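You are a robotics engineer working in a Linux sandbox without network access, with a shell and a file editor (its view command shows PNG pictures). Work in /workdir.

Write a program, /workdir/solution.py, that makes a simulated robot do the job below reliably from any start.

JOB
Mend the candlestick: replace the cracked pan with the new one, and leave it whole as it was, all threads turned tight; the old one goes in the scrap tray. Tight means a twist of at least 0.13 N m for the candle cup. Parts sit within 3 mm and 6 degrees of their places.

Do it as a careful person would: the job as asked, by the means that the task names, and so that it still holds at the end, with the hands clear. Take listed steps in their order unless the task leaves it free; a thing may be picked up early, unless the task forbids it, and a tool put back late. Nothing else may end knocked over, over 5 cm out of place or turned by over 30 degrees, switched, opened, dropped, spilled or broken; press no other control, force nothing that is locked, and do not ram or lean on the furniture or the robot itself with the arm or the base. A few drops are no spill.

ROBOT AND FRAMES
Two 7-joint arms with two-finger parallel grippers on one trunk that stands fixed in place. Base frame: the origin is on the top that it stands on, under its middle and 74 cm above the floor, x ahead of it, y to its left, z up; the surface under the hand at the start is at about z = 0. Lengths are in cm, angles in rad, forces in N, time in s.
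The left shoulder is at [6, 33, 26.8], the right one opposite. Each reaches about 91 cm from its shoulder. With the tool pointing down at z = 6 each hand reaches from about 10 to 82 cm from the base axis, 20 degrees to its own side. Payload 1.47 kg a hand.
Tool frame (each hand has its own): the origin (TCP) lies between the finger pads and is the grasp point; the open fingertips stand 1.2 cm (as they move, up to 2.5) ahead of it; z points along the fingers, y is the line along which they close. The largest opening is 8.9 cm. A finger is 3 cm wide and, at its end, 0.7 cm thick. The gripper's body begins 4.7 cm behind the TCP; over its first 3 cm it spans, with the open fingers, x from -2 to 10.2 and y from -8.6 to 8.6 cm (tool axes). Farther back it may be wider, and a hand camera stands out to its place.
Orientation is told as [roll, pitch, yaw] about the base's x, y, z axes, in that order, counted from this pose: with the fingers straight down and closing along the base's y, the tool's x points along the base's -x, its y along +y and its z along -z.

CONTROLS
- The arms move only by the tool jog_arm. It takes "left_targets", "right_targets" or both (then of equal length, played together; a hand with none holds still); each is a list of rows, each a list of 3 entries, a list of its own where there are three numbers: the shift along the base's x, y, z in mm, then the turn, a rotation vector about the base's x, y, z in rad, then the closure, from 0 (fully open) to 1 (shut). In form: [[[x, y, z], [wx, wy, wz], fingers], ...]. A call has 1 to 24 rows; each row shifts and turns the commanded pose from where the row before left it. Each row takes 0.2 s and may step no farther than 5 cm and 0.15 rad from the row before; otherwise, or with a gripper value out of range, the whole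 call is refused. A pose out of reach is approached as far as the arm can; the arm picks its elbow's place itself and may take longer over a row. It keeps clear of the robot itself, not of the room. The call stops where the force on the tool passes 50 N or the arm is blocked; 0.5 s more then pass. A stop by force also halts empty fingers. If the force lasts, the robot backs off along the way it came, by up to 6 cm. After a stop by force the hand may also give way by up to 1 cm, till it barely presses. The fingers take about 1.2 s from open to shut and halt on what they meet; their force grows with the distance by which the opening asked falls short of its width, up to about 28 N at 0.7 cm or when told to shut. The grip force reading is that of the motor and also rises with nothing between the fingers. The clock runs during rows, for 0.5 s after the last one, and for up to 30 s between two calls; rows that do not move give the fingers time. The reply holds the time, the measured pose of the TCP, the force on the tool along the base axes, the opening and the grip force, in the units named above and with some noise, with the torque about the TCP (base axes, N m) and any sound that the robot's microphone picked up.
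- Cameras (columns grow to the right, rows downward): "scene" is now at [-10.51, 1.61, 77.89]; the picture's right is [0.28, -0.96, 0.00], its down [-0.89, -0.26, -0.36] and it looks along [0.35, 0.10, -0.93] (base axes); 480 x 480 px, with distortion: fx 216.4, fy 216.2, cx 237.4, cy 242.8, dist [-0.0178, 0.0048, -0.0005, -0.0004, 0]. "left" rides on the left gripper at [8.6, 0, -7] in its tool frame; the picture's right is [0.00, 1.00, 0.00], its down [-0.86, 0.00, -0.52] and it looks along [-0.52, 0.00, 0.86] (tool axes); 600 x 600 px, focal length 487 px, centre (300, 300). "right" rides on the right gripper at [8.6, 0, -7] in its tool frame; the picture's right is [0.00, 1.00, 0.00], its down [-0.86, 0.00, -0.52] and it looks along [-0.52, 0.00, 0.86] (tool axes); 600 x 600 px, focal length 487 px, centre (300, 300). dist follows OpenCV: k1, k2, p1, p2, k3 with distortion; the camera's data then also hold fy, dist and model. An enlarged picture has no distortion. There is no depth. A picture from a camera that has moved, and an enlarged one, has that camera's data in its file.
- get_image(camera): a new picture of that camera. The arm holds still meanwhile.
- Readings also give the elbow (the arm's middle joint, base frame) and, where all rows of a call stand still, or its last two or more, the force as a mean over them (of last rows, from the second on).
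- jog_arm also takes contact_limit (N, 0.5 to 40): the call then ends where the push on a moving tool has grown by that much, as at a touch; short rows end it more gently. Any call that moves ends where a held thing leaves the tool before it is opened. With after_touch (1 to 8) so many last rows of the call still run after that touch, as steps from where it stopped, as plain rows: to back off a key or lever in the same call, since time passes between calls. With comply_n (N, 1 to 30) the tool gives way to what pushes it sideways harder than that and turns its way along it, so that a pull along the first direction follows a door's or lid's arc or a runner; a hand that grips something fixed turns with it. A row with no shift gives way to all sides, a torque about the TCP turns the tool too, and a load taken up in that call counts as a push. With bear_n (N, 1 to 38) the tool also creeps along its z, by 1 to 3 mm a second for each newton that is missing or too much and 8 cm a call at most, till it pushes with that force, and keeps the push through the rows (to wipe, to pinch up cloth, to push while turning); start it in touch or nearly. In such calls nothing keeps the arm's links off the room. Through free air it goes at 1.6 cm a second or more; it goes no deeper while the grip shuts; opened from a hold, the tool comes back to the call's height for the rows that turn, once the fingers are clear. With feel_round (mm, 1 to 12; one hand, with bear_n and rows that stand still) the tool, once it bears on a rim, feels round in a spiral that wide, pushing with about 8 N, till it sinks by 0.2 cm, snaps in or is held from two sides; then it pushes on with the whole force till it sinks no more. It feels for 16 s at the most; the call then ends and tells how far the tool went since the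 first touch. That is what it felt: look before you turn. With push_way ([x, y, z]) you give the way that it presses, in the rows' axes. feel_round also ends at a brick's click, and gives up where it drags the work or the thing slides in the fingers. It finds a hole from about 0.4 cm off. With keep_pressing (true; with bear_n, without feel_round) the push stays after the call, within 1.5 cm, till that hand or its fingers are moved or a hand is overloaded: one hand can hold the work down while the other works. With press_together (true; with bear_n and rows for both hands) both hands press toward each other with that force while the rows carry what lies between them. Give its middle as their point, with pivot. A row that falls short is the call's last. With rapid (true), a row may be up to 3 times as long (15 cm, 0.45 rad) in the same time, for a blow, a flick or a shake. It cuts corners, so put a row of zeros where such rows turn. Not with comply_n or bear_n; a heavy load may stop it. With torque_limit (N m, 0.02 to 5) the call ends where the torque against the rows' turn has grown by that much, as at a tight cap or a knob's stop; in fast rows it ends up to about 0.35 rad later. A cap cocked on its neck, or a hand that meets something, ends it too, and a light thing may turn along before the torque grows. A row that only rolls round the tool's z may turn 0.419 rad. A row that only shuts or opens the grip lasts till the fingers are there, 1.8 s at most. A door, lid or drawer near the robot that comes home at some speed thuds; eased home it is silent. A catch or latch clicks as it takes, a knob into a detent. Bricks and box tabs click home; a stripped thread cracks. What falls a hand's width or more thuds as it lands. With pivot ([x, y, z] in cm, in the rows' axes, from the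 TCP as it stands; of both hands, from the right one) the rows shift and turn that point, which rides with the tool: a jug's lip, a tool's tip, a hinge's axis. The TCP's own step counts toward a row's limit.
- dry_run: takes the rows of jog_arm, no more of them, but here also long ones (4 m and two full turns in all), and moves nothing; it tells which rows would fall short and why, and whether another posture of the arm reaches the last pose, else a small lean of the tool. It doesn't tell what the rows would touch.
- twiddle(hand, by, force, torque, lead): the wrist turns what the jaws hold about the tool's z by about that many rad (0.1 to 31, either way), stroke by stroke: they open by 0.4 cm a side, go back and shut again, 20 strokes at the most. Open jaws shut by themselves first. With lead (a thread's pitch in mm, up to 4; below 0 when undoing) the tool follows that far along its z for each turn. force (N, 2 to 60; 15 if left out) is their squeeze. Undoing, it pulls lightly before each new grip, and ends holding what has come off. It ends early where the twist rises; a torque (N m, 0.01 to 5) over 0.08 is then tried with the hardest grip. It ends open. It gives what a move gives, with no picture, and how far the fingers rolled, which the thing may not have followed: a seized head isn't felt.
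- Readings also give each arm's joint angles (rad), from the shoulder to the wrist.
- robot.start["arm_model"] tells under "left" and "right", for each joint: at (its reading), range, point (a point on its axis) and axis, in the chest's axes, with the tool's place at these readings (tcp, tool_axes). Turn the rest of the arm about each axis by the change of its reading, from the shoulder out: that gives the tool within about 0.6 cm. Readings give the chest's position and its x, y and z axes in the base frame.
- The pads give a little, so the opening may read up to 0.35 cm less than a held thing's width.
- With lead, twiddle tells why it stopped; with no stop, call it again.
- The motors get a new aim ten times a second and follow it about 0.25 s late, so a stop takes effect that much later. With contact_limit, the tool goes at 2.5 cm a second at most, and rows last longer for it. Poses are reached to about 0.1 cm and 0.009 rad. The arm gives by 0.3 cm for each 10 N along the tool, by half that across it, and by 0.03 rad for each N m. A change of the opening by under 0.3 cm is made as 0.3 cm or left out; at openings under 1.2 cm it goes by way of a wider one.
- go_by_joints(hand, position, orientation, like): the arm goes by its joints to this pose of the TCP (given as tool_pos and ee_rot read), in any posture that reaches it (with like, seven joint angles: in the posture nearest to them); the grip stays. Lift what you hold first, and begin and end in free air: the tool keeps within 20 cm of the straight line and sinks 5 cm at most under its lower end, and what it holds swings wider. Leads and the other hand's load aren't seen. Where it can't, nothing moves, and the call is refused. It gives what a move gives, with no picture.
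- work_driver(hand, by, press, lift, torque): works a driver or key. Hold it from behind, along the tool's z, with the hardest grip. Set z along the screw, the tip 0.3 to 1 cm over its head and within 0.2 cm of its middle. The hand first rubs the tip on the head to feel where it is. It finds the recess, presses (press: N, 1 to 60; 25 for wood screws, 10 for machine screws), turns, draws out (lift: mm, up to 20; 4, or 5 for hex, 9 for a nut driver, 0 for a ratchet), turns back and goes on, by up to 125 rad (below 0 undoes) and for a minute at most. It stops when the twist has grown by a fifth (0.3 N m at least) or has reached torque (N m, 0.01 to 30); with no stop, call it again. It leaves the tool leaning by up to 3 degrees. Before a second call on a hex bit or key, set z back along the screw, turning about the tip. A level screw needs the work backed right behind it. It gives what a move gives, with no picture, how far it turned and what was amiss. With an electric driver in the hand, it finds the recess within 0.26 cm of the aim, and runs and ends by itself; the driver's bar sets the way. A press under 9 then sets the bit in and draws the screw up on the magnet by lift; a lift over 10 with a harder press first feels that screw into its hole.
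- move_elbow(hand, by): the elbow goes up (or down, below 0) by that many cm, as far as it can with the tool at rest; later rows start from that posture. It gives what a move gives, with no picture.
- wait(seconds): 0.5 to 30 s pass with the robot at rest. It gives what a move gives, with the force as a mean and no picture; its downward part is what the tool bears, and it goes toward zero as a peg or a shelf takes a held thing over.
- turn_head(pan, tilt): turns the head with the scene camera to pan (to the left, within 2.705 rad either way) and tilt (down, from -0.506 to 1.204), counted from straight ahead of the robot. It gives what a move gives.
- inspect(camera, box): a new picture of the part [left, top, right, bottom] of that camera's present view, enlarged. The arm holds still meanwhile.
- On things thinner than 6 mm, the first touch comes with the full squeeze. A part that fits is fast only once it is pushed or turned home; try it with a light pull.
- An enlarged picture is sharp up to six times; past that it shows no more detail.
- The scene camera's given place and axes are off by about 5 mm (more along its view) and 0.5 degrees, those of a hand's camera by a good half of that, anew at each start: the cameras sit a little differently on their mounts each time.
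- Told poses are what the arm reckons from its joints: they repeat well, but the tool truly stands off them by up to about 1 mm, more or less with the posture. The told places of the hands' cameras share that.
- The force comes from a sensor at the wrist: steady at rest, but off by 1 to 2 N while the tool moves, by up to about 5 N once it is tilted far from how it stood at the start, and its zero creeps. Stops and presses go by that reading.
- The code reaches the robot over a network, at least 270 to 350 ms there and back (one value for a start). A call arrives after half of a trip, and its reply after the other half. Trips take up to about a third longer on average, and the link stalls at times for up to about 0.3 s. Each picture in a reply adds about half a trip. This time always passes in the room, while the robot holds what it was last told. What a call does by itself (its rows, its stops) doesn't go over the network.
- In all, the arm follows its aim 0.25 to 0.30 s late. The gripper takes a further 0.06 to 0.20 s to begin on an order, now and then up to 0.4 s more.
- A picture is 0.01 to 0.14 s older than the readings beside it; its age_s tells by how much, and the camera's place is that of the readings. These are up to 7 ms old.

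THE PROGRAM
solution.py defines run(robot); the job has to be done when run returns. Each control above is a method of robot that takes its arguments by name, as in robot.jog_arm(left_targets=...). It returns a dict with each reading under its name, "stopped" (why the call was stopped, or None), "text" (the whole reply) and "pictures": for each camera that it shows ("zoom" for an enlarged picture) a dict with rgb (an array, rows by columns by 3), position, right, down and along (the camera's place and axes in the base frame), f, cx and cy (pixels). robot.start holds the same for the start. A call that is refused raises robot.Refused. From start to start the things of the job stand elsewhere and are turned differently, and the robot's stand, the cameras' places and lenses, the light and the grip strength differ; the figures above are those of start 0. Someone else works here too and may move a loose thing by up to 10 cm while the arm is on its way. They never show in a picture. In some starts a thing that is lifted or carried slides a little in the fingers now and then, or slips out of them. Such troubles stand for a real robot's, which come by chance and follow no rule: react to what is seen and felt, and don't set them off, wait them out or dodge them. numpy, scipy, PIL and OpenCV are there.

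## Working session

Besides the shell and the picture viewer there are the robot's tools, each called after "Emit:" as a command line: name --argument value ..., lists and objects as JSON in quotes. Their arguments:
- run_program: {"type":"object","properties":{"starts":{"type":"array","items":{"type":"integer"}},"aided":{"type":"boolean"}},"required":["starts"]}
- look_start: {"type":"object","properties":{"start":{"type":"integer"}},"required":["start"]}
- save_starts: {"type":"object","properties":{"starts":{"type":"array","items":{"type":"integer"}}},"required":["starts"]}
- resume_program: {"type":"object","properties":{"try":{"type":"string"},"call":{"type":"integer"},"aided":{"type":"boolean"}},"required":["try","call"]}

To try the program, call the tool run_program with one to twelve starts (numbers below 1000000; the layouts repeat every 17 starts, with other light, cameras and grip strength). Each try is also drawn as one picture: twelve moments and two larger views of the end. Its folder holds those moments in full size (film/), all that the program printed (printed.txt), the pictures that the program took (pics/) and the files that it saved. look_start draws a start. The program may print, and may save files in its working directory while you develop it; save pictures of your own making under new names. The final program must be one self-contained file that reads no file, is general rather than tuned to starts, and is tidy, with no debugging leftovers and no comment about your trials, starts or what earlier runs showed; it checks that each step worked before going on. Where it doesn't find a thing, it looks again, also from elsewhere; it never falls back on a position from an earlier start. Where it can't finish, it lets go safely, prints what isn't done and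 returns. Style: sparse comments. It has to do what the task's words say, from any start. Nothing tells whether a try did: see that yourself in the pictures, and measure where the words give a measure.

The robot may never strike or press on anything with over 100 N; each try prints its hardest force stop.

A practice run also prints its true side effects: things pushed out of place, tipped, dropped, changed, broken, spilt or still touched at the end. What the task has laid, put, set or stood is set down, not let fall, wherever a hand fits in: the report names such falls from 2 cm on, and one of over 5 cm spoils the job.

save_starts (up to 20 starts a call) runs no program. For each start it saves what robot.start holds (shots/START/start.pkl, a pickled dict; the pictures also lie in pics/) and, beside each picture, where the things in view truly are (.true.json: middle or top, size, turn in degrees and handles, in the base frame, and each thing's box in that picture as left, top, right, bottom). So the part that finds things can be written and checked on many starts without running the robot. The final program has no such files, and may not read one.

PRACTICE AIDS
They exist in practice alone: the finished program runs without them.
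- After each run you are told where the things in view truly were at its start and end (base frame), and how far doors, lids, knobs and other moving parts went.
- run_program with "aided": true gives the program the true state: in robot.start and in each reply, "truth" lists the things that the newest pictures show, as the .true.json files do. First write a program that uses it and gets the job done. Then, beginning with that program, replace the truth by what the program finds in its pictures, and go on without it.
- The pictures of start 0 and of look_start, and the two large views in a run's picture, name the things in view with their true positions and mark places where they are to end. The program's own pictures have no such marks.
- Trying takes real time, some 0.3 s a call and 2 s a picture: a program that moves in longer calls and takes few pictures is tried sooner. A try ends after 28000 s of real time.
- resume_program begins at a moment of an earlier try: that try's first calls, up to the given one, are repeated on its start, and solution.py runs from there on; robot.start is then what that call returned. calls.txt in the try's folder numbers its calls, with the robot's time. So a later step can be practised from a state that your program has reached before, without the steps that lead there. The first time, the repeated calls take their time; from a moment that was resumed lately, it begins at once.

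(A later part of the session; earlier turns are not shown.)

View /workdir/pics/scenes0.png

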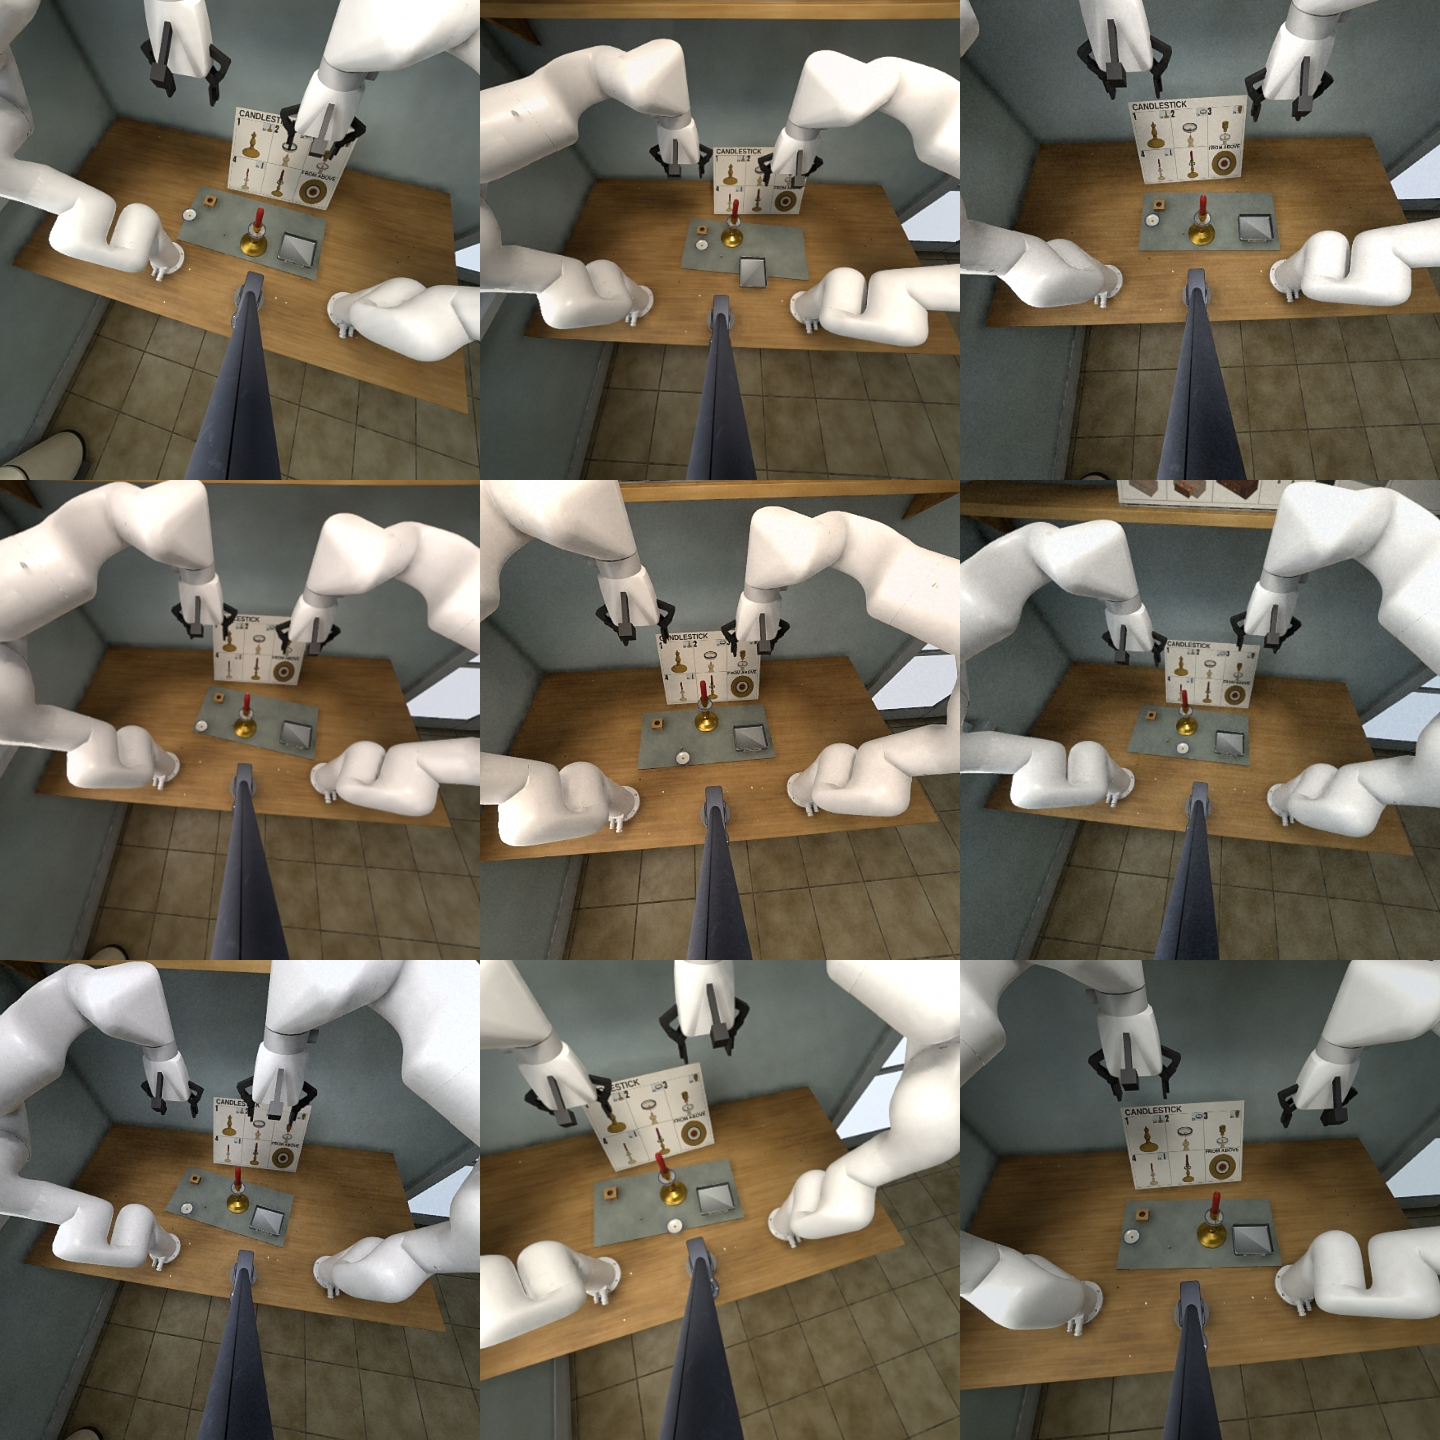

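View /workdir/pics/scenes1.png

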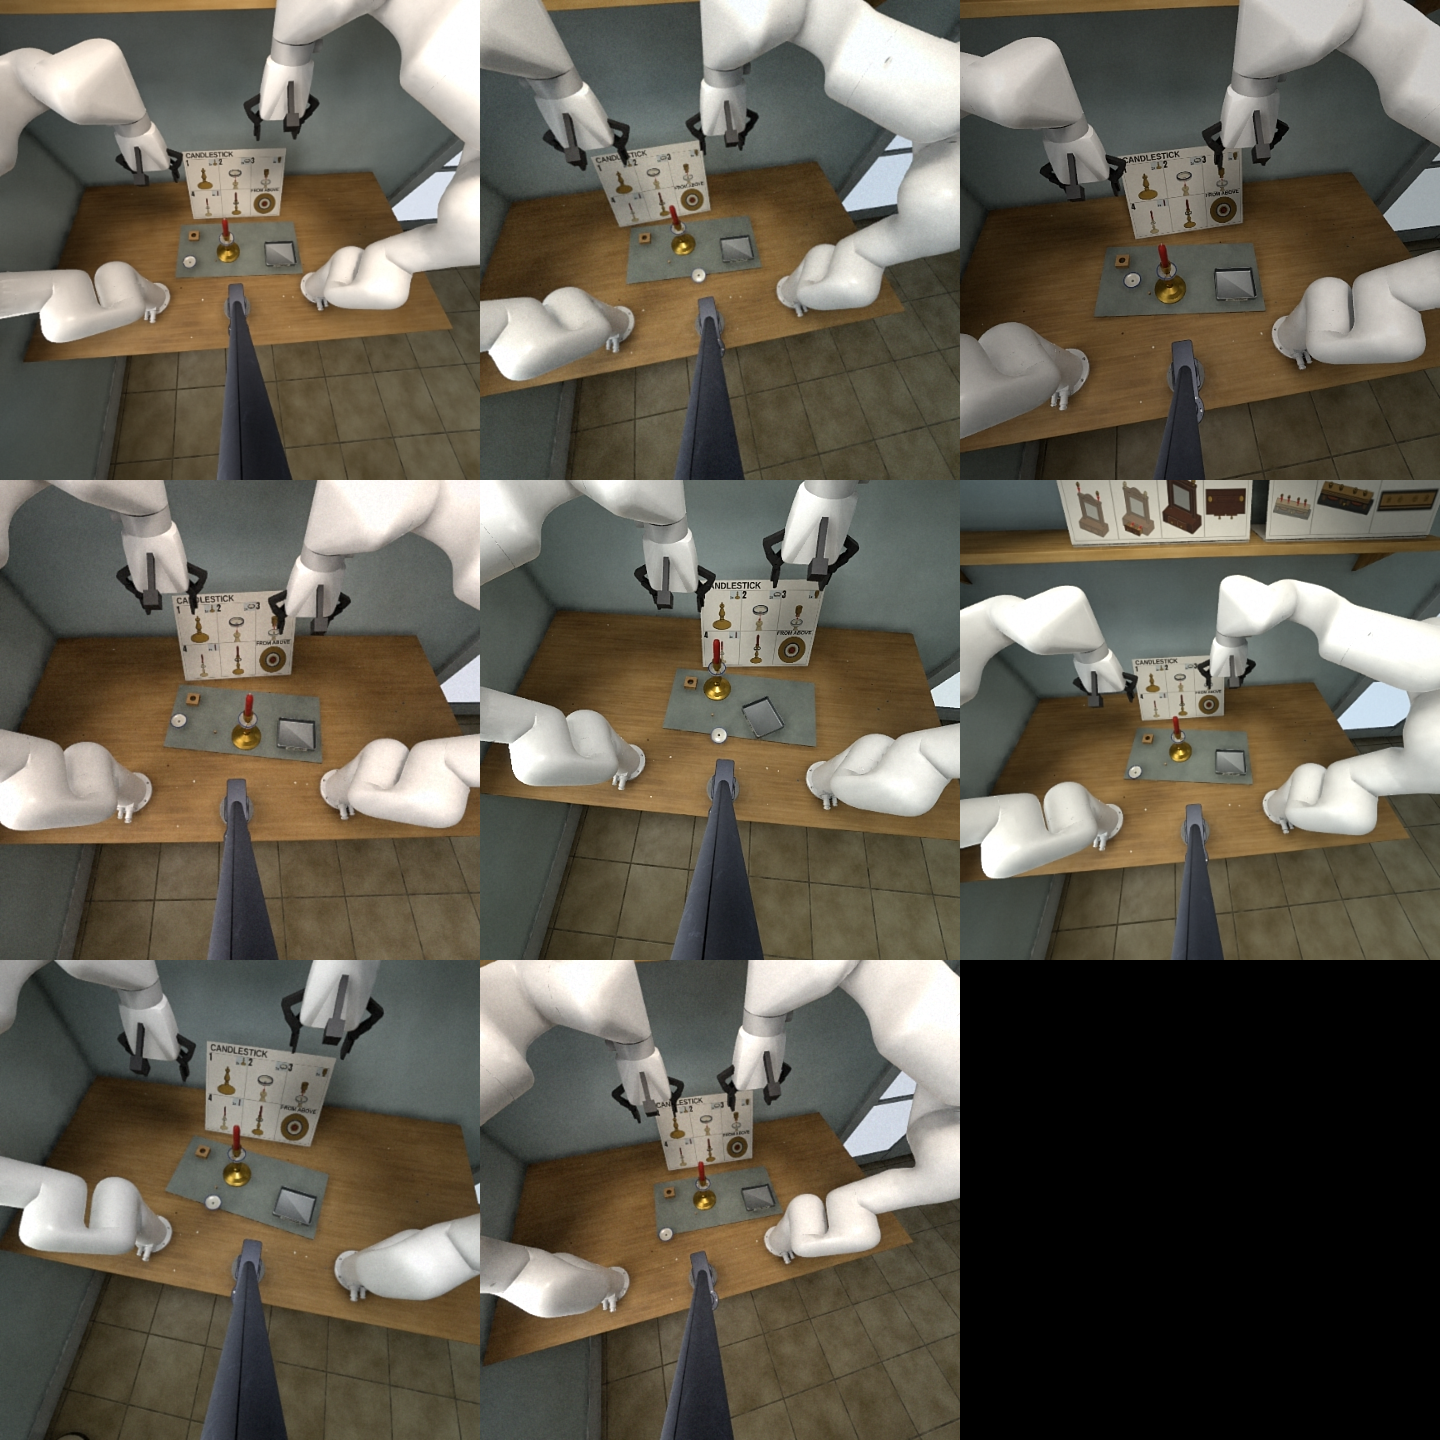

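```bash
cd /workdir; mkdir -p dev; cat > dev/base.py <<'E'
import numpy as np, cv2
from scipy.spatial.transform import Rotation as Rot

DOWN = np.array([[-1., 0, 0], [0, 1, 0], [0, 0, -1]])
def rot(rpy): return Rot.from_euler('xyz', rpy).as_matrix() @ DOWN
def rpy(R): return Rot.from_matrix(R @ DOWN.T).as_euler('xyz')

class Arm:
    def __init__(s, robot, side, st):
        s.r, s.side, s.st = robot, side, st
        s.grip = 0.0
    @property
    def p(s): return np.array(s.st['last'][s.side + '_tool_pos'], float)
    @property
    def R(s): return rot(s.st['last'][s.side + '_ee_rot'])
    def jog(s, rows, **k):
        o = s.r.jog_arm(**{s.side + '_targets': rows}, **k)
        s.st['last'] = o
        return o
    def rows(s, p, R=None, step=4.0, turn=0.14):
        d = np.array(p, float) - s.p
        w = np.zeros(3) if R is None else Rot.from_matrix(R @ s.R.T).as_rotvec()
        n = int(max(1, np.ceil(np.linalg.norm(d) / step), np.ceil(np.linalg.norm(w) / turn)))
        return [[(d * 10 / n).tolist(), (w / n).tolist(), s.grip]] * n
    def go(s, p, R=None, step=4.0, **k):
        rows = s.rows(p, R, step)
        for i in range(0, len(rows), 24):
            o = s.jog(rows[i:i + 24], **k)
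            if o['stopped']: print('STOP', o['stopped']); break
        return o

def truth(o):
    return {t['name']: t for t in o['truth'] if 'centre' in t}
E
cat dev/base.py > solution.py; cat >> solution.py <<'E'

def run(robot):
    st = {'last': robot.start}
    print(robot.start['truth'])
    T = truth(robot.start)
    L, Rr = Arm(robot, 'left', st), Arm(robot, 'right', st)
    c = np.array(T['candlestick stem']['centre'])
    pan = np.array(T['new pan']['centre'])
    o = robot.inspect(camera='scene', box=[170, 170, 350, 350]); print(o['text'], o.keys())
    o = Rr.go([c[0], c[1] - 20, 38]); print(o['text'], o['pictures'].keys())
    o = L.go([pan[0], pan[1], 12], rot([0, 0, 0])); print(o['text'])
    robot.get_image(camera='left')
    robot.inspect(camera='left', box=[150, 150, 450, 450])
    o = L.go([pan[0] + 7, pan[1] + 1, 10], rot([0, 0, 0]))
    robot.get_image(camera='left')
    o = L.go([pan[0], pan[1] + 5, 25], rot([0, 0, 0]))
    # side view
    Rs = Rot.from_euler('x', -1.2).as_matrix() @ Rot.from_euler('z', -np.pi / 2).as_matrix() @ DOWN
    print(Rs)
    rows = L.rows([c[0], c[1] + 14, 14], Rs)
    print(robot.dry_run(left_targets=rows)['text'])
    o = L.go([c[0], c[1] + 16, 16], Rs); print(o['text'])
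    robot.get_image(camera='left')
    robot.inspect(camera='left', box=[200, 100, 400, 300])
    robot.inspect(camera='left', box=[200, 200, 400, 400])
    o = Rr.go([c[0], c[1], 34], rot([0, 0, 0]))
    robot.get_image(camera='right')
    robot.inspect(camera='right', box=[200, 150, 400, 350])
    robot.get_image(camera='scene')
E
```

```text
(no output)
```

Emit:
run_program --starts '[3]' --aided true

```text
start 3: the program ran to its end; ended at 16 s after 17 calls; force stops 0; side effects: none; picture: runs/003_start3/film.png
truly, at the start (base frame, cm): candlestick stem middle [26.1, 0.7, 7.6], turned -90.0 degrees; new pan middle [24.9, 20.3, 1.6], turned -100.0 degrees; red candle middle [26.1, 0.7, 21.0], turned -90.0 degrees; candle cup middle [26.1, 0.7, 15.3], turned -90.0 degrees; cracked pan middle [26.1, 0.7, 13.4], turned -90.0 degrees; scrap tray top [23.7, -21.5, 1.3], turned -100.0 degrees; candlestick project board middle [30.8, -4.5, 1.5], turned -100.0 degrees; scrap tray middle [23.7, -21.5, 2.2], turned -100.0 degrees; candlestick leaflet middle [61.5, -3.0, 13.3], turned -91.0 degrees
truly, at the end (base frame, cm): candlestick stem middle [26.1, 0.7, 7.6], turned -90.0 degrees; new pan middle [24.9, 20.3, 1.6], turned -100.0 degrees; red candle middle [26.1, 0.7, 21.0], turned -90.0 degrees; candle cup middle [26.1, 0.7, 15.3], turned -90.0 degrees; cracked pan middle [26.1, 0.7, 13.4], turned -90.0 degrees; scrap tray top [23.7, -21.5, 1.3], turned -100.0 degrees; candlestick project board middle [30.8, -4.5, 1.5], turned -100.0 degrees; scrap tray middle [23.7, -21.5, 2.2], turned -100.0 degrees; candlestick leaflet middle [61.5, -3.0, 13.3], turned -91.0 degrees
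03, 0.0]
right_force: [0.0, -0.1, 0.3]
right_moment: [0.0, 0.01, 0.01]
right_gripper_width: 8.88
right_grip_force: 0.1
right_joint angles: [1.038, -0.813, -0.241, 2.239, -0.178, 1.695, -2.293]
right_elbow: [-1.91, -49.0, 50.61]
right joints allow a turn about the tool's z of: [6.109, -2.269]
chest position: [0.01, -0.0, 26.82]
chest axes: [[1.0, 0.0, 0.0], [0.0, 1.0, 0.0], [0.0, 0.0, 1.0]]
head pan, tilt: [0.077, 1.114] dict_keys([])
time_s: 4.3
left_tool_pos: [24.91, 20.33, 12.09]
left_ee_rot: [-0.002, 0.0, 0.002]
left_force: [-0.1, 0.2, 0.1]
left_moment: [-0.02, -0.03, 0.01]
left_gripper_width: 8.88
left_grip_force: 0.0
left_joint angles: [0.979, -0.834, -0.454, 2.985, -0.401, 0.977, -2.244]
left_elbow: [-2.4, 49.7, 50.01]
right_tool_pos: [26.1, -19.31, 37.94]
right_ee_rot: [0.002, 0.0, 0.0]
right_force: [0.0, 0.0, 0.5]
right_moment: [0.02, -0.01, 0.0]
right_gripper_width: 8.88
right_grip_force: 0.2
right_joint angles: [1.04, -0.808, -0.244, 2.234, -0.176, 1.696, -2.295]
right_elbow: [-1.81, -48.9, 50.71]
left joints allow a turn about the tool's z of: [1.396, -6.283]
chest position: [0.01, -0.0, 26.82]
chest axes: [[1.0, 0.0, 0.0], [0.0, 1.0, 0.0], [0.0, 0.0, 1.0]]
head pan, tilt: [0.077, 1.114]
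[[-2.22044605e-16  1.00000000e+00  0.00000000e+00]
 [ 3.62357754e-01  8.04595844e-17 -9.32039086e-01]
 [-9.32039086e-01 -2.06954251e-16 -3.62357754e-01]]
left hand would fall short: row 8, 9, 10, 11, 12, 13, 14 (row 8: joint 2, 4 at its end (1 is at the shoulder); short by 1.1 cm and 0.122 rad; another posture of the arm reaches the last pose)
time_s: 11.3
left_tool_pos: [25.5, 20.56, 20.17]
left_ee_rot: [-0.305, -0.625, -0.665]
left_force: [-0.4, 0.2, 0.7]
left_moment: [0.1, -0.01, 0.0]
left_gripper_width: 8.88
left_grip_force: 0.0
left_joint angles: [0.794, -2.023, -1.035, 3.163, -0.806, 1.36, -3.065]
left_elbow: [-10.1, 55.79, 16.38]
left hand out of reach, approached as far as the arm can: row 8 (row 8: joint 2, 4, 7 at its end (1 is at the shoulder); short by 0.4 cm and 0.07 rad)
right_tool_pos: [26.1, -19.31, 37.94]
right_ee_rot: [0.002, 0.0, 0.001]
right_force: [-0.1, -0.2, 0.3]
right_moment: [0.05, -0.02, 0.0]
right_gripper_width: 8.88
right_grip_force: 0.0
right_joint angles: [1.04, -0.808, -0.244, 2.234, -0.176, 1.696, -2.295]
right_elbow: [-1.78, -48.91, 50.69]
left joints allow a turn about the tool's z of: [0.0, -6.109]
chest position: [0.01, -0.0, 26.82]
chest axes: [[1.0, 0.0, 0.0], [0.0, 1.0, 0.0], [0.0, 0.0, 1.0]]
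head pan, tilt: [0.077, 1.114]
```

```bash
cd /workdir; ls runs/003_start3 runs/003_start3/pics; cat runs/003_start3/calls.txt | cut -c1-200; head -c 3500 runs/003_start3/printed.txt
```

```text
runs/003_start3:
calls.txt
film
film.png
pics
printed.txt
solution.py

runs/003_start3/pics:
000_left.json
000_left.png
000_right.json
000_right.png
000_scene.json
000_scene.png
001_zoom.json
001_zoom.png
004_left.json
004_left.png
005_zoom.json
005_zoom.png
008_left.json
008_left.png
013_left.json
013_left.png
014_zoom.json
014_zoom.png
015_zoom.json
015_zoom.png
017_right.json
017_right.png
018_zoom.json
018_zoom.png
019_scene.json
019_scene.png
1 0.2 s inspect
2 1.7 s jog_arm
3 4.3 s jog_arm
4 4.6 s get_image
5 5.0 s inspect
6 6.4 s jog_arm
7 6.7 s get_image
8 8.6 s jog_arm
9 8.9 s dry_run
10 11.3 s jog_arm
11 11.6 s get_image
12 12.0 s inspect
13 12.4 s inspect
14 14.7 s jog_arm
15 15.0 s get_image
16 15.4 s inspect
17 15.8 s get_image
[{'name': 'candlestick stem', 'centre': [26.1, 0.7, 7.6], 'size': [10.4, 10.4, 13.4], 'yaw': -90.0, 'tilt': 0, 'foot_top_z': [0.9, 14.3]}, {'name': 'new pan', 'centre': [24.9, 20.3, 1.6], 'size': [5.8, 5.8, 1.4], 'yaw': -100.0, 'tilt': 0, 'foot_top_z': [0.9, 2.3]}, {'name': 'red candle', 'centre': [26.1, 0.7, 21.0], 'size': [2.0, 2.0, 11.8], 'yaw': -90.0, 'tilt': 0, 'foot_top_z': [15.1, 26.9]}, {'name': 'candle cup', 'centre': [26.1, 0.7, 15.3], 'size': [3.0, 2.9, 4.4], 'yaw': -90.0, 'tilt': 0, 'foot_top_z': [13.1, 17.5]}, {'name': 'cracked pan', 'centre': [26.1, 0.7, 13.4], 'size': [5.8, 5.8, 1.4], 'yaw': -90.0, 'tilt': 0, 'foot_top_z': [12.7, 14.1]}, {'name': 'scrap tray', 'top': [23.7, -21.5, 1.3], 'size': [12.4, 10.4], 'yaw': -100.0}, {'name': 'candlestick project board', 'centre': [30.8, -4.5, 1.5], 'size': [54.0, 26.0, 2.9], 'yaw': -100.0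, 'tilt': 0, 'foot_top_z': [0.0, 2.9]}, {'name': 'scrap tray', 'centre': [23.7, -21.5, 2.2], 'size': [13.0, 11.0, 2.6], 'yaw': -100.0, 'tilt': 0, 'foot_top_z': [0.9, 3.5]}, {'name': 'candlestick leaflet', 'centre': [61.5, -3.0, 13.3], 'size': [42.0, 19.3, 26.5], 'yaw': -91.0, 'tilt': 0, 'foot_top_z': [0.0, 26.5]}]
2.64 times; it has an f, cx and cy of its own dict_keys(['stopped', 'text', '2.64 times; it has an f, cx and cy of its own', 'truth', 'pictures'])
time_s: 1.7
left_tool_pos: [36.88, 13.23, 40.93]
left_ee_rot: [0.0, 0.0, 0.004]
left_force: [0.0, -0.1, 0.0]
left_moment: [0.01, 0.0, 0.0]
left_gripper_width: 8.88
left_grip_force: 0.0
left_joint angles: [1.171, -0.387, -0.45, 1.855, -0.166, 1.637, -2.4]
left_elbow: [5.5, 40.09, 55.69]
right_tool_pos: [26.02, -19.32, 37.94]
right_ee_rot: [0.002, -0.003, 0.0]
right_force: [0.0, -0.1, 0.3]
right_moment: [0.0, 0.01, 0.01]
right_gripper_width: 8.88
right_grip_force: 0.1
right_joint angles: [1.038, -0.813, -0.241, 2.239, -0.178, 1.695, -2.293]
right_elbow: [-1.91, -49.0, 50.61]
right joints allow a turn about the tool's z of: [6.109, -2.269]
chest position: [0.01, -0.0, 26.82]
chest axes: [[1.0, 0.0, 0.0], [0.0, 1.0, 0.0], [0.0, 0.0, 1.0]]
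head pan, tilt: [0.077, 1.114] dict_keys([])
time_s: 4.3
left_tool_pos: [24.91, 20.33, 12.09]
left_ee_rot: [-0.002, 0.0, 0.002]
left_force: [-0.1, 0.2, 0.1]
left_moment: [-0.02, -0.03, 0.01]
left_gripper_width: 8.88
left_grip_force: 0.0
left_joint angles: [0.979, -0.834, -0.454, 2.985, -0.401, 0.977, -2.244]
left_elbow: [-2.4, 49.7, 50.01]
right_tool_pos: [26.1, -19.31, 37.94]
right_ee_rot: [0.002, 0.0, 0.0]
right_force: [0.0, 0.0, 0.5]
right_moment: [0.02, -0.01, 0.0]
right_gripper_width: 8.88
right_grip_force: 0.2
right_joint angles: [1.04, -0.808, -0.244, 2.234, -0.176, 1.696, -2.295]
right_elbow: [-1.81, -48.9, 50.71]
left joints allow a turn about the tool's z of: [1.396, -6.283]
chest position: [0.01, -0.0, 26.82]
chest axes: [[1.0, 0.0, 0.0], [0.0, 1.0, 0.0], [0.0, 0.0, 1.0]]
head pan, tilt: [0.077, 1.114]
[[-2.22044605e-16  1.00000000e+00  0.00000000e+00]
 [ 3.62357754e-01  8.04595844e-17 -9.32039086e-01]
 [-9.32039086e-01 -2.06954251e-16 -3.62357754e-01]]
left hand would fall short: row 8, 9, 10, 11, 12, 13, 14 (row 8: joint 2, 4 at its end (1 is at the shoulder); short by 1.1 cm and 0.122 rad; another posture of the arm reaches the last pose)
time_s: 11.3
left_tool_pos: [25.5, 20.56, 20.17]
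left_ee_rot: [-0.305, -0.625, -0.665]
left_force: [-0.4, 0.2, 0.7]
left_moment: [0.1, -0.01, 0.0]
left_gripper_width: 8.88
left_grip_force: 0.0
left_joint angles: [0.794, -2.023, -1.035, 3.163, -0.806, 1.36, -3.065]
```

View /workdir/runs/003_start3/film.png

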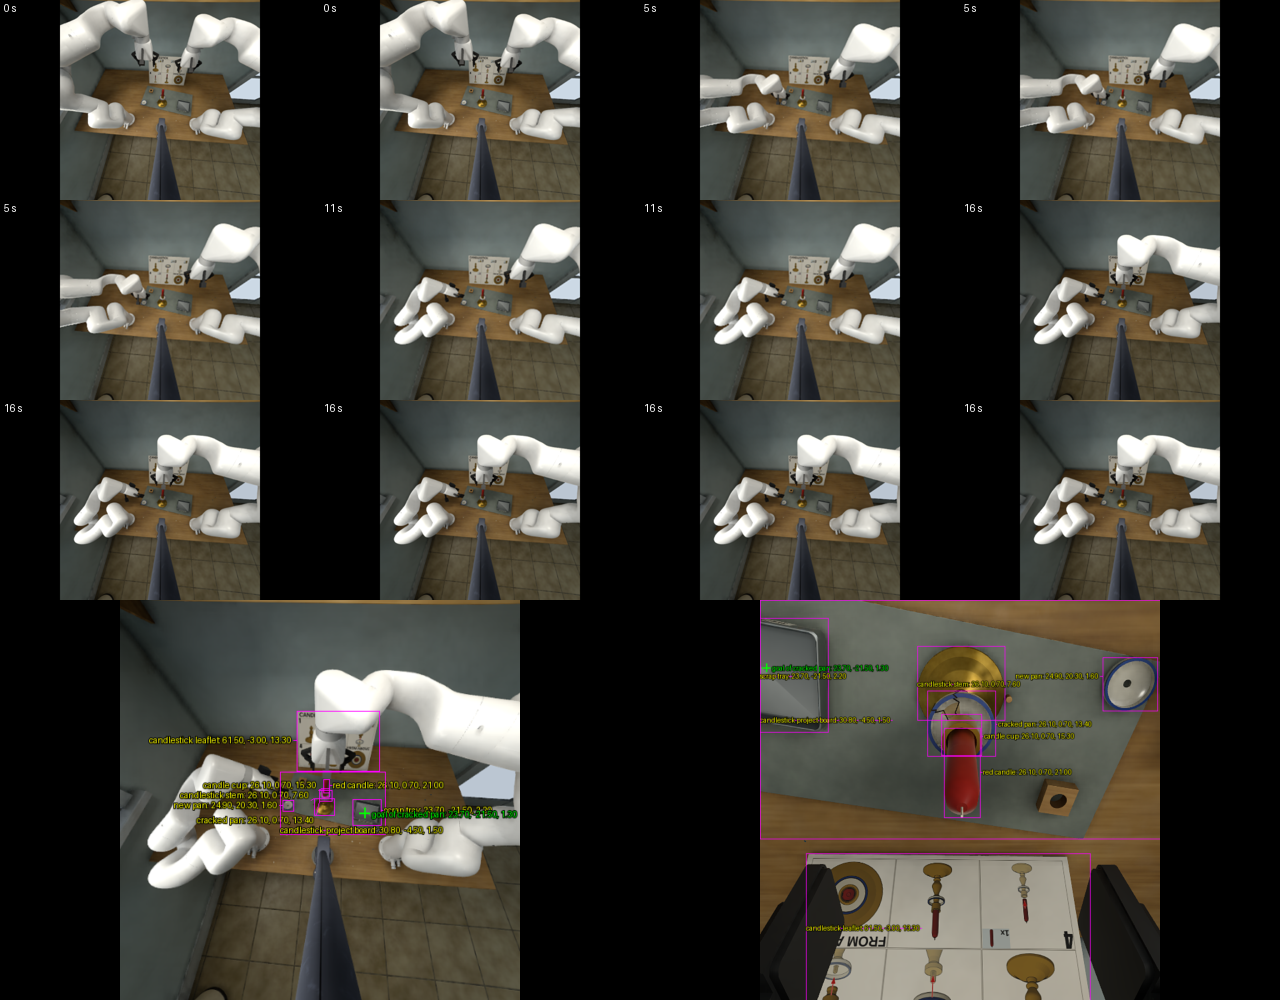

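```bash
cd /workdir; cat > dev/mont.py <<'E'
import sys,cv2,numpy as np
out=sys.argv[1]; cols=int(sys.argv[2]); size=int(sys.argv[3]); fs=sys.argv[4:]
ims=[]
for f in fs:
    im=cv2.imread(f); h,w=im.shape[:2]; k=size/max(h,w)
    im=cv2.resize(im,(int(w*k),int(h*k)),interpolation=cv2.INTER_AREA if k<1 else cv2.INTER_CUBIC)
    c=np.zeros((size,size,3),np.uint8); c[:im.shape[0],:im.shape[1]]=im
    cv2.putText(c,'/'.join(f.split('/')[-3::2]),(3,14),0,0.45,(0,255,255),1); ims.append(c)
while len(ims)%cols: ims.append(np.zeros_like(ims[0]))
cv2.imwrite(out,np.vstack([np.hstack(ims[i:i+cols]) for i in range(0,len(ims),cols)]))
E
P=runs/003_start3/pics; python3 dev/mont.py pics/m.png 3 600 $P/001_zoom.png $P/004_left.png $P/008_left.png $P/013_left.png $P/017_right.png $P/018_zoom.png; cat $P/018_zoom.json; python3 -c "
import cv2
for n in ['001','005','018']: print(cv2.imread('$P/%s_zoom.png'%n).shape)"
```

```text
{"position": [17.37, 0.73, 41.15], "right": [-0.0001, 1.0, 0.0014], "down": [0.8556, -0.0006, 0.5176], "along": [0.5176, 0.0012, -0.8556], "f": 1460.4, "cx": 300.0, "cy": 450.0, "age_s": 0.021}(480, 480, 3)
(600, 600, 3)
(600, 600, 3)
```

View /workdir/pics/m.png

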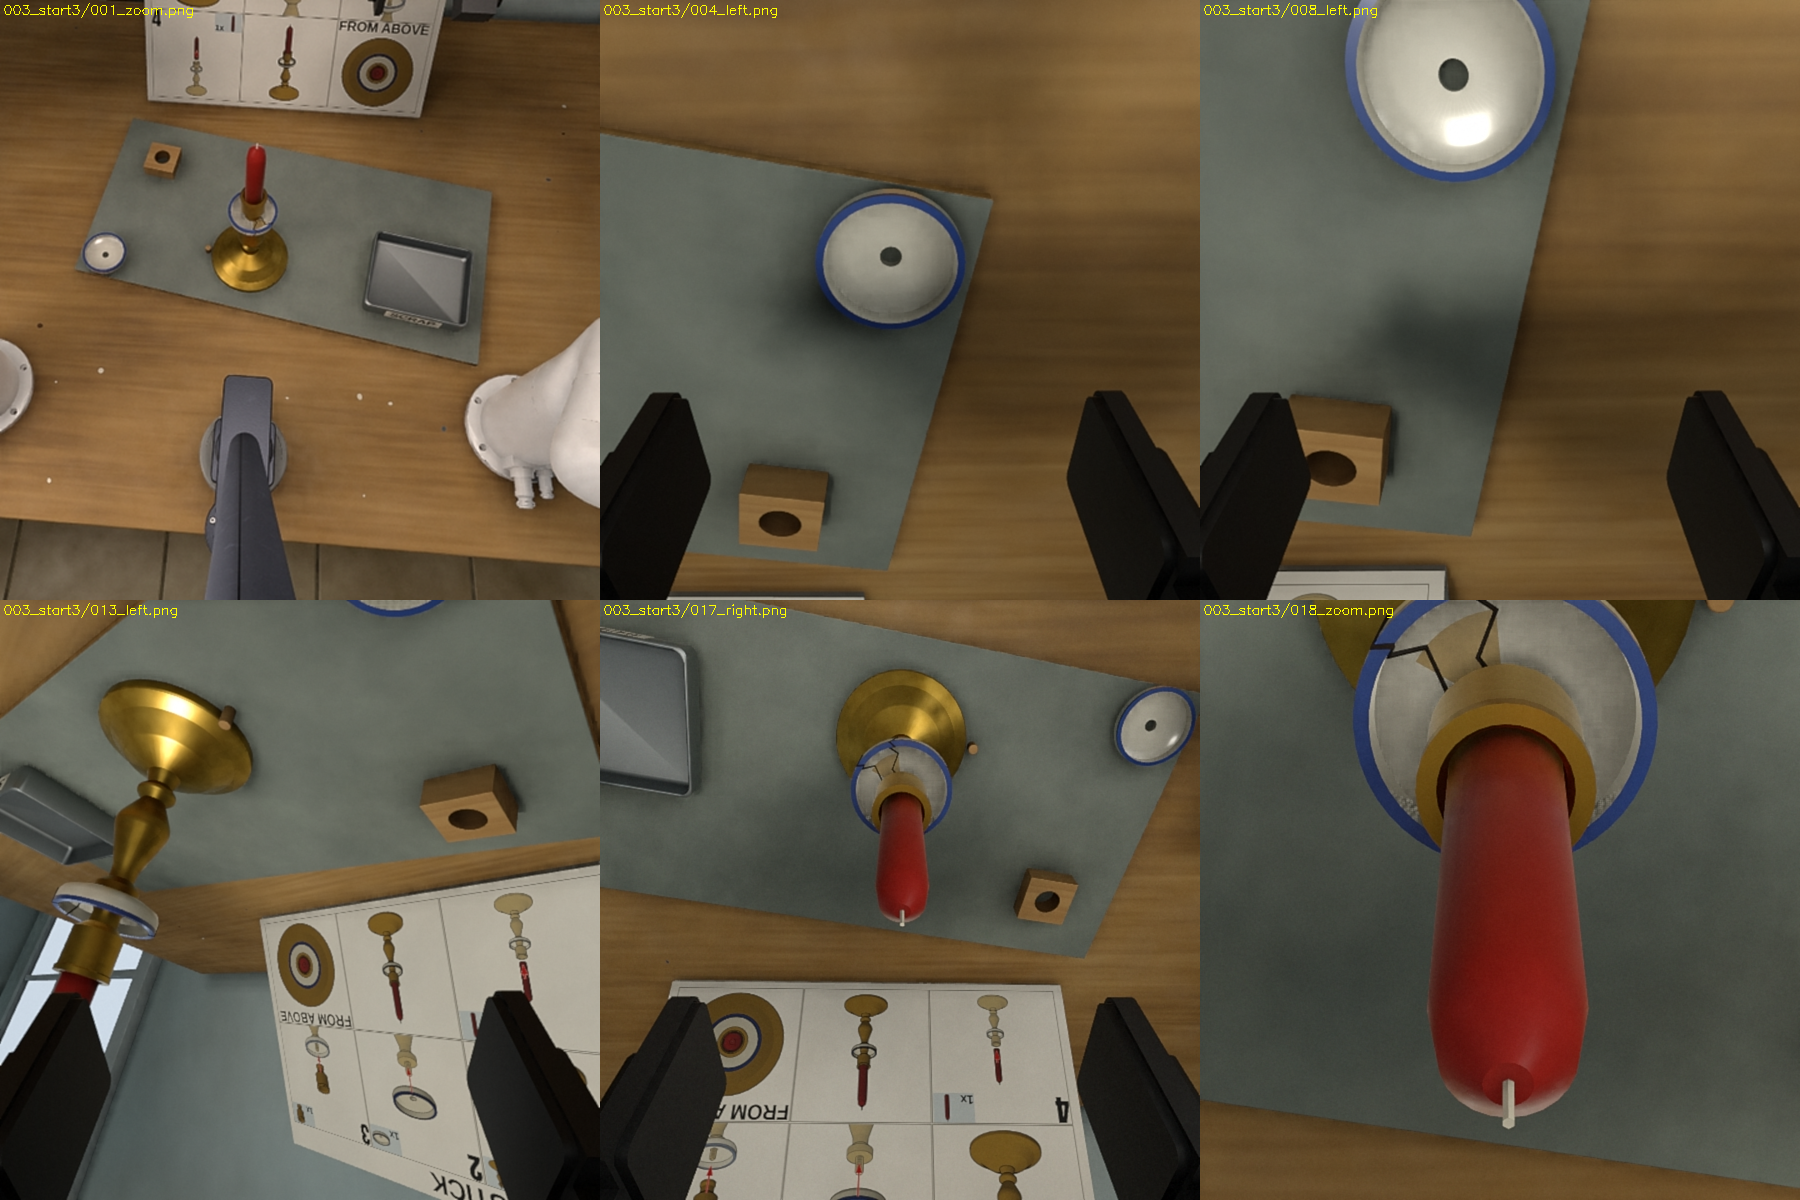

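```bash
cd /workdir; cat > dev/geo.py <<'E'
import numpy as np, cv2, json
def load(path):
    d=json.load(open(path.replace('.png','.json')))
    for k in ('position','right','down','along'): d[k]=np.array(d[k],float)
    d['rgb']=cv2.imread(path)[:,:,::-1].copy()
    return d
def ray(d,u,v):
    return d['along']+d['right']*(u-d['cx'])/d['f']+d['down']*(v-d['cy'])/d.get('fy',d['f'])
def hit(d,u,v,z):
    r=ray(d,u,v); return d['position']+r*(z-d['position'][2])/r[2]
def proj(d,P):
    q=np.asarray(P,float)-d['position']; w=q@d['along']
    return np.stack([d['cx']+d['f']*(q@d['right'])/w, d['cy']+d.get('fy',d['f'])*(q@d['down'])/w],-1)
E
python3 - <<'E'
import sys; sys.path.insert(0,'dev')
from geo import *
d=load('runs/003_start3/pics/004_left.png')
print('hole',hit(d,158,523,2.9),hit(d,202,523,2.9),hit(d,180,510,2.9),hit(d,180,537,2.9))
print('block',hit(d,140,495,2.9),hit(d,226,503,2.9),hit(d,218,551,2.9),hit(d,139,543,2.9))
print('pan',hit(d,216,262,2.3),hit(d,365,262,2.3),hit(d,290,194,2.3),hit(d,290,329,2.3))
print('panhole',hit(d,280,256,1.2),hit(d,302,256,1.2))
d=load('runs/003_start3/pics/017_right.png')
print('peg',hit(d,373,149,2.4), hit(d,367,149,2.4),hit(d,378,149,2.4))
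d=load('runs/003_start3/pics/013_left.png')
# profile along the axis
c=np.array([26.1,0.7,0])
im=cv2.resize(d['rgb'][:,:,::-1],None,fx=3,fy=3,interpolation=cv2.INTER_CUBIC)
for z in range(0,19):
    p=proj(d,c+[0,0,z])*3
    cv2.circle(im,tuple(p.astype(int)),2,(0,255,0),-1); cv2.putText(im,str(z),tuple(p.astype(int)+[4,0]),0,0.5,(0,255,0),1)
cv2.imwrite('pics/m.png',im[150:1300,0:900][::1])
E
```

```text
hole [40.02917118 12.82536844  2.9       ] [40.02330344 15.1842606   2.9       ] [38.92479612 14.14319442  2.9       ] [41.26872436 13.84878757  2.9       ]
block [37.71714879 12.24929611  2.9       ] [38.34556316 16.5993356   2.9       ] [42.56847638 15.82481938  2.9       ] [41.82591024 11.50319538  2.9       ]
pan [24.71205237 17.18350846  2.3       ] [24.70003417 22.90384307  2.3       ] [22.01062396 20.04831946  2.3       ] [27.82349374 19.99732997  2.3       ]
panhole [24.98768572 19.59617003  1.2       ] [24.98581349 20.48989401  1.2       ]
peg [26.97203796  6.51491981  2.4       ] [26.97199202  6.04485013  2.4       ] [26.97207624  6.906655    2.4       ]
```

View /workdir/pics/m.png

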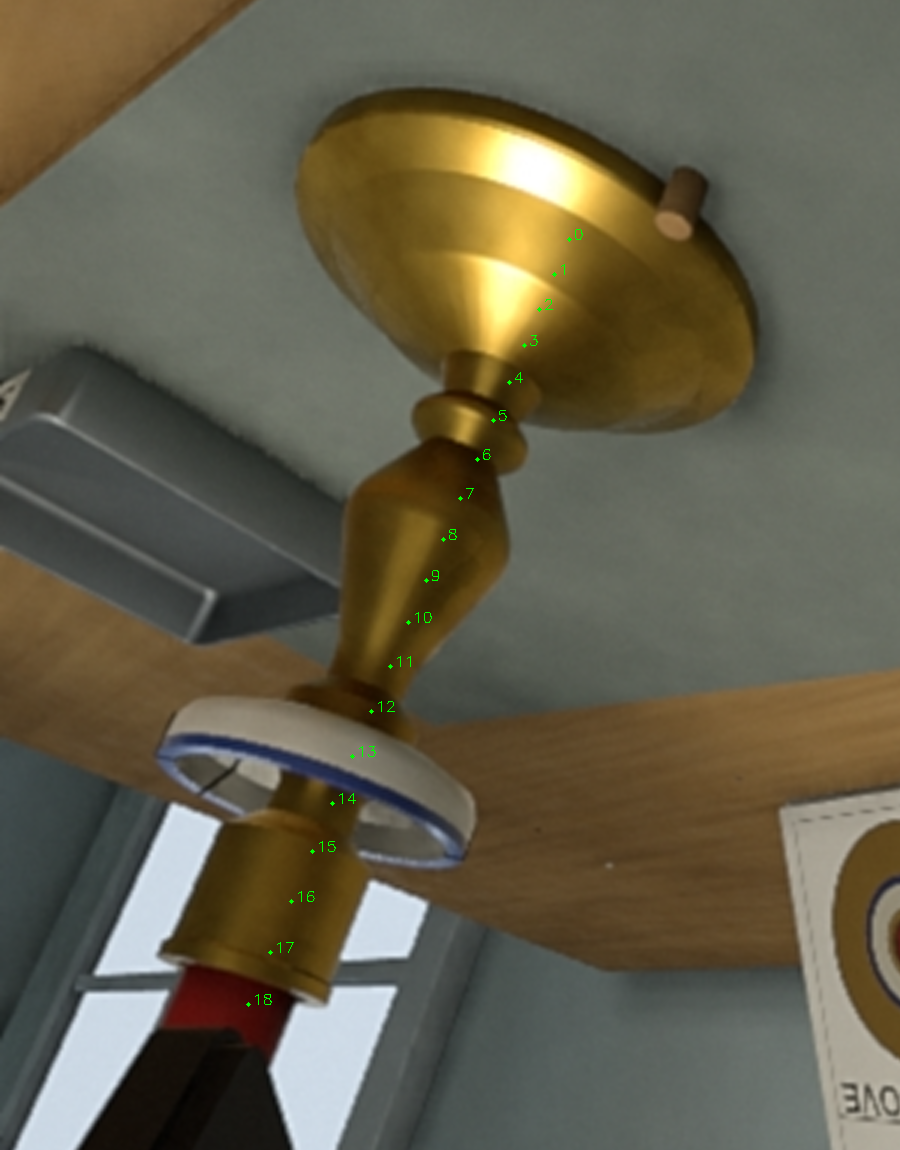

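```bash
cd /workdir; cat >> dev/base.py <<'E'

def show(tag, o, side):
    extra = [l for l in o['text'].split('\n') if not any(l.startswith(k) for k in ('left_', 'right_', 'chest', 'head', 'time_s'))]
    print(tag, 't', o['time_s'], 'p', o[side + '_tool_pos'], 'r', o[side + '_ee_rot'], 'F', o[side + '_force'], 'M', o[side + '_moment'],
          'w', o[side + '_gripper_width'], 'g', o[side + '_grip_force'], 'stop', o['stopped'], extra)
def tr(robot, cam='scene'):
    o = robot.get_image(camera=cam)
    print('   T', [(t['name'], t['centre'], t['yaw'], t['tilt']) for t in o['truth'] if 'centre' in t and 'leaflet' not in t['name'] and 'board' not in t['name']])
Z3 = [0, 0, 0]
E
cat dev/base.py > solution.py; cat >> solution.py <<'E'

def run(robot):
    st = {'last': robot.start}
    T = truth(robot.start)
    L, Rr = Arm(robot, 'left', st), Arm(robot, 'right', st)
    c = np.array(T['candlestick stem']['centre'])
    Rr.go([c[0], c[1] - 25, 38])
    show('above', L.go([c[0], c[1], 34], rot([0, 0, 0])), 'left')
    L.grip = 0.5
    show('down', L.go([c[0], c[1], 23.5], rot([0, 0, 0])), 'left')
    robot.get_image(camera='left')
    L.grip = 1.0
    show('shut', L.jog([[Z3, Z3, 1.0]]), 'left')
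    show('still', L.jog([[Z3, Z3, 1.0]] * 3), 'left')
    robot.get_image(camera='left')
    for i in range(6):
        show('pull', L.jog([[[0, 0, 5], Z3, 1.0]] + [[Z3, Z3, 1.0]] * 3), 'left')
    tr(robot)
    show('up', L.go([c[0], c[1], 30]), 'left')
    robot.get_image(camera='left')
    show('over', L.go([40.1, 14.27, 30]), 'left')
    show('over', L.go([40.1, 14.27, 12.5]), 'left')
    robot.get_image(camera='left')
    show('in', L.go([40.1, 14.27, 8.5], step=0.3, contact_limit=4), 'left')
    tr(robot)
    L.grip = 0.5
    show('open', L.jog([[Z3, Z3, 0.5]]), 'left')
    tr(robot)
    L.go([40.1, 14.27, 25])
    L.go([36, 25, 25])
    Rr.grip = 0.4
    show('above', Rr.go([c[0], c[1], 25], rot([0, 0, 0])), 'right')
    robot.get_image(camera='right')
    show('down', Rr.go([c[0], c[1], 17.2], rot([0, 0, 0])), 'right')
    robot.get_image(camera='right')
    Rr.grip = 1
    show('shut', Rr.jog([[Z3, Z3, 1.0]]), 'right')
    show('still', Rr.jog([[Z3, Z3, 1.0]] * 3), 'right')
    robot.get_image(camera='right')
    tr(robot)
    for i in range(6):
        show('turn', Rr.jog([[Z3, [0, 0, 0.04], 1.0]] + [[Z3, Z3, 1.0]] * 3), 'right')
    tr(robot)
E
```

```text
(no output)
```

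Emit:
run_program --starts '[3]' --aided true

```text
start 3: the program ran to its end; ended at 52 s after 40 calls; force stops 0; side effects: cs cup is still touched; picture: runs/004_start3/film.png
truly, at the start (base frame, cm): candlestick stem middle [26.1, 0.7, 7.6], turned -90.0 degrees; new pan middle [24.9, 20.3, 1.6], turned -100.0 degrees; red candle middle [26.1, 0.7, 21.0], turned -90.0 degrees; candle cup middle [26.1, 0.7, 15.3], turned -90.0 degrees; cracked pan middle [26.1, 0.7, 13.4], turned -90.0 degrees; scrap tray top [23.7, -21.5, 1.3], turned -100.0 degrees; candlestick project board middle [30.8, -4.5, 1.5], turned -100.0 degrees; scrap tray middle [23.7, -21.5, 2.2], turned -100.0 degrees; candlestick leaflet middle [61.5, -3.0, 13.3], turned -91.0 degrees
truly, at the end (base frame, cm): candlestick stem middle [26.1, 0.7, 7.6], turned -90.0 degrees; new pan middle [24.9, 20.3, 1.6], turned -100.0 degrees; red candle middle [40.1, 14.1, 6.8], turned -89.0 degrees; candle cup middle [26.1, 0.7, 15.3], turned -76.0 degrees; cracked pan middle [26.1, 0.7, 13.4], turned -90.0 degrees; scrap tray top [23.7, -21.5, 1.3], turned -100.0 degrees; candlestick project board middle [30.8, -4.5, 1.5], turned -100.0 degrees; scrap tray middle [23.7, -21.5, 2.2], turned -100.0 degrees; candlestick leaflet middle [61.5, -3.0, 13.3], turned -91.0 degrees
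tray', [23.7, -21.5, 2.2], -100.0, 0)]
above t 35.6 p [26.07, 0.65, 24.96] r [-0.003, 0.002, 0.002] F [-0.2, -0.5, -0.3] M [0.08, -0.04, 0.0] w 5.28 g 0.0 stop None ["right joints allow a turn about the tool's z of: [5.934, -1.047]"]
down t 37.2 p [26.11, 0.67, 17.26] r [-0.002, 0.002, 0.0] F [0.1, 0.1, 0.0] M [-0.02, 0.0, 0.01] w 5.28 g 0.1 stop None ["right joints allow a turn about the tool's z of: [5.236, -1.047]"]
shut t 39.4 p [26.11, 0.71, 17.28] r [0.002, 0.0, 0.0] F [0.0, 0.9, -0.1] M [-0.01, -0.01, 0.0] w 3.0 g 28.1 stop None ["right joints allow a turn about the tool's z of: [5.236, -1.047]"]
still t 40.8 p [26.11, 0.7, 17.28] r [0.002, 0.0, 0.002] F [-0.2, 0.9, 0.2] M [0.0, -0.04, 0.03] w 3.0 g 27.6 stop None ["right joints allow a turn about the tool's z of: [5.236, -1.047]"]
   T [('candlestick stem', [26.1, 0.7, 7.6], -90.0, 0), ('new pan', [24.9, 20.3, 1.6], -100.0, 0), ('red candle', [40.1, 14.1, 6.8], -89.0, 0), ('candle cup', [26.1, 0.7, 15.3], -90.0, 0), ('cracked pan', [26.1, 0.7, 13.4], -90.0, 0), ('scrap tray', [23.7, -21.5, 2.2], -100.0, 0)]
turn t 43.3 p [26.11, 0.7, 17.28] r [0.002, 0.0, 0.035] F [0.0, 0.3, 0.2] M [-0.01, -0.03, -0.04] w 3.0 g 28.3 stop None ["right joints allow a turn about the tool's z of: [5.236, -0.873]"]
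turn t 44.9 p [26.11, 0.7, 17.28] r [0.002, 0.0, 0.073] F [0.1, 0.1, 0.5] M [0.01, 0.01, -0.04] w 3.0 g 28.0 stop None ["right joints allow a turn about the tool's z of: [5.236, -0.873]"]
turn t 46.5 p [26.11, 0.7, 17.28] r [0.002, 0.0, 0.117] F [0.0, 0.3, 0.1] M [0.0, -0.02, -0.02] w 3.0 g 27.4 stop None ["right joints allow a turn about the tool's z of: [5.411, -0.873]"]
turn t 48.0 p [26.12, 0.7, 17.28] r [0.002, 0.0, 0.155] F [-0.2, 0.3, 0.4] M [-0.03, -0.02, -0.01] w 3.0 g 27.9 stop None ["right joints allow a turn about the tool's z of: [5.411, -0.873]"]
turn t 49.6 p [26.12, 0.7, 17.28] r [0.002, 0.0, 0.194] F [0.1, 0.2, 0.4] M [-0.01, 0.01, -0.03] w 3.0 g 27.8 stop None ["right joints allow a turn about the tool's z of: [5.411, -0.873]"]
turn t 51.2 p [26.12, 0.7, 17.28] r [0.002, 0.0, 0.239] F [-0.1, 0.0, 0.2] M [0.02, -0.01, -0.01] w 3.0 g 27.8 stop None ["right joints allow a turn about the tool's z of: [5.411, -0.698]"]
   T [('candlestick stem', [26.1, 0.7, 7.6], -90.0, 0), ('new pan', [24.9, 20.3, 1.6], -100.0, 0), ('red candle', [40.1, 14.1, 6.8], -89.0, 0), ('candle cup', [26.1, 0.7, 15.3], -76.0, 0), ('cracked pan', [26.1, 0.7, 13.4], -90.0, 0), ('scrap tray', [23.7, -21.5, 2.2], -100.0, 0)]
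```

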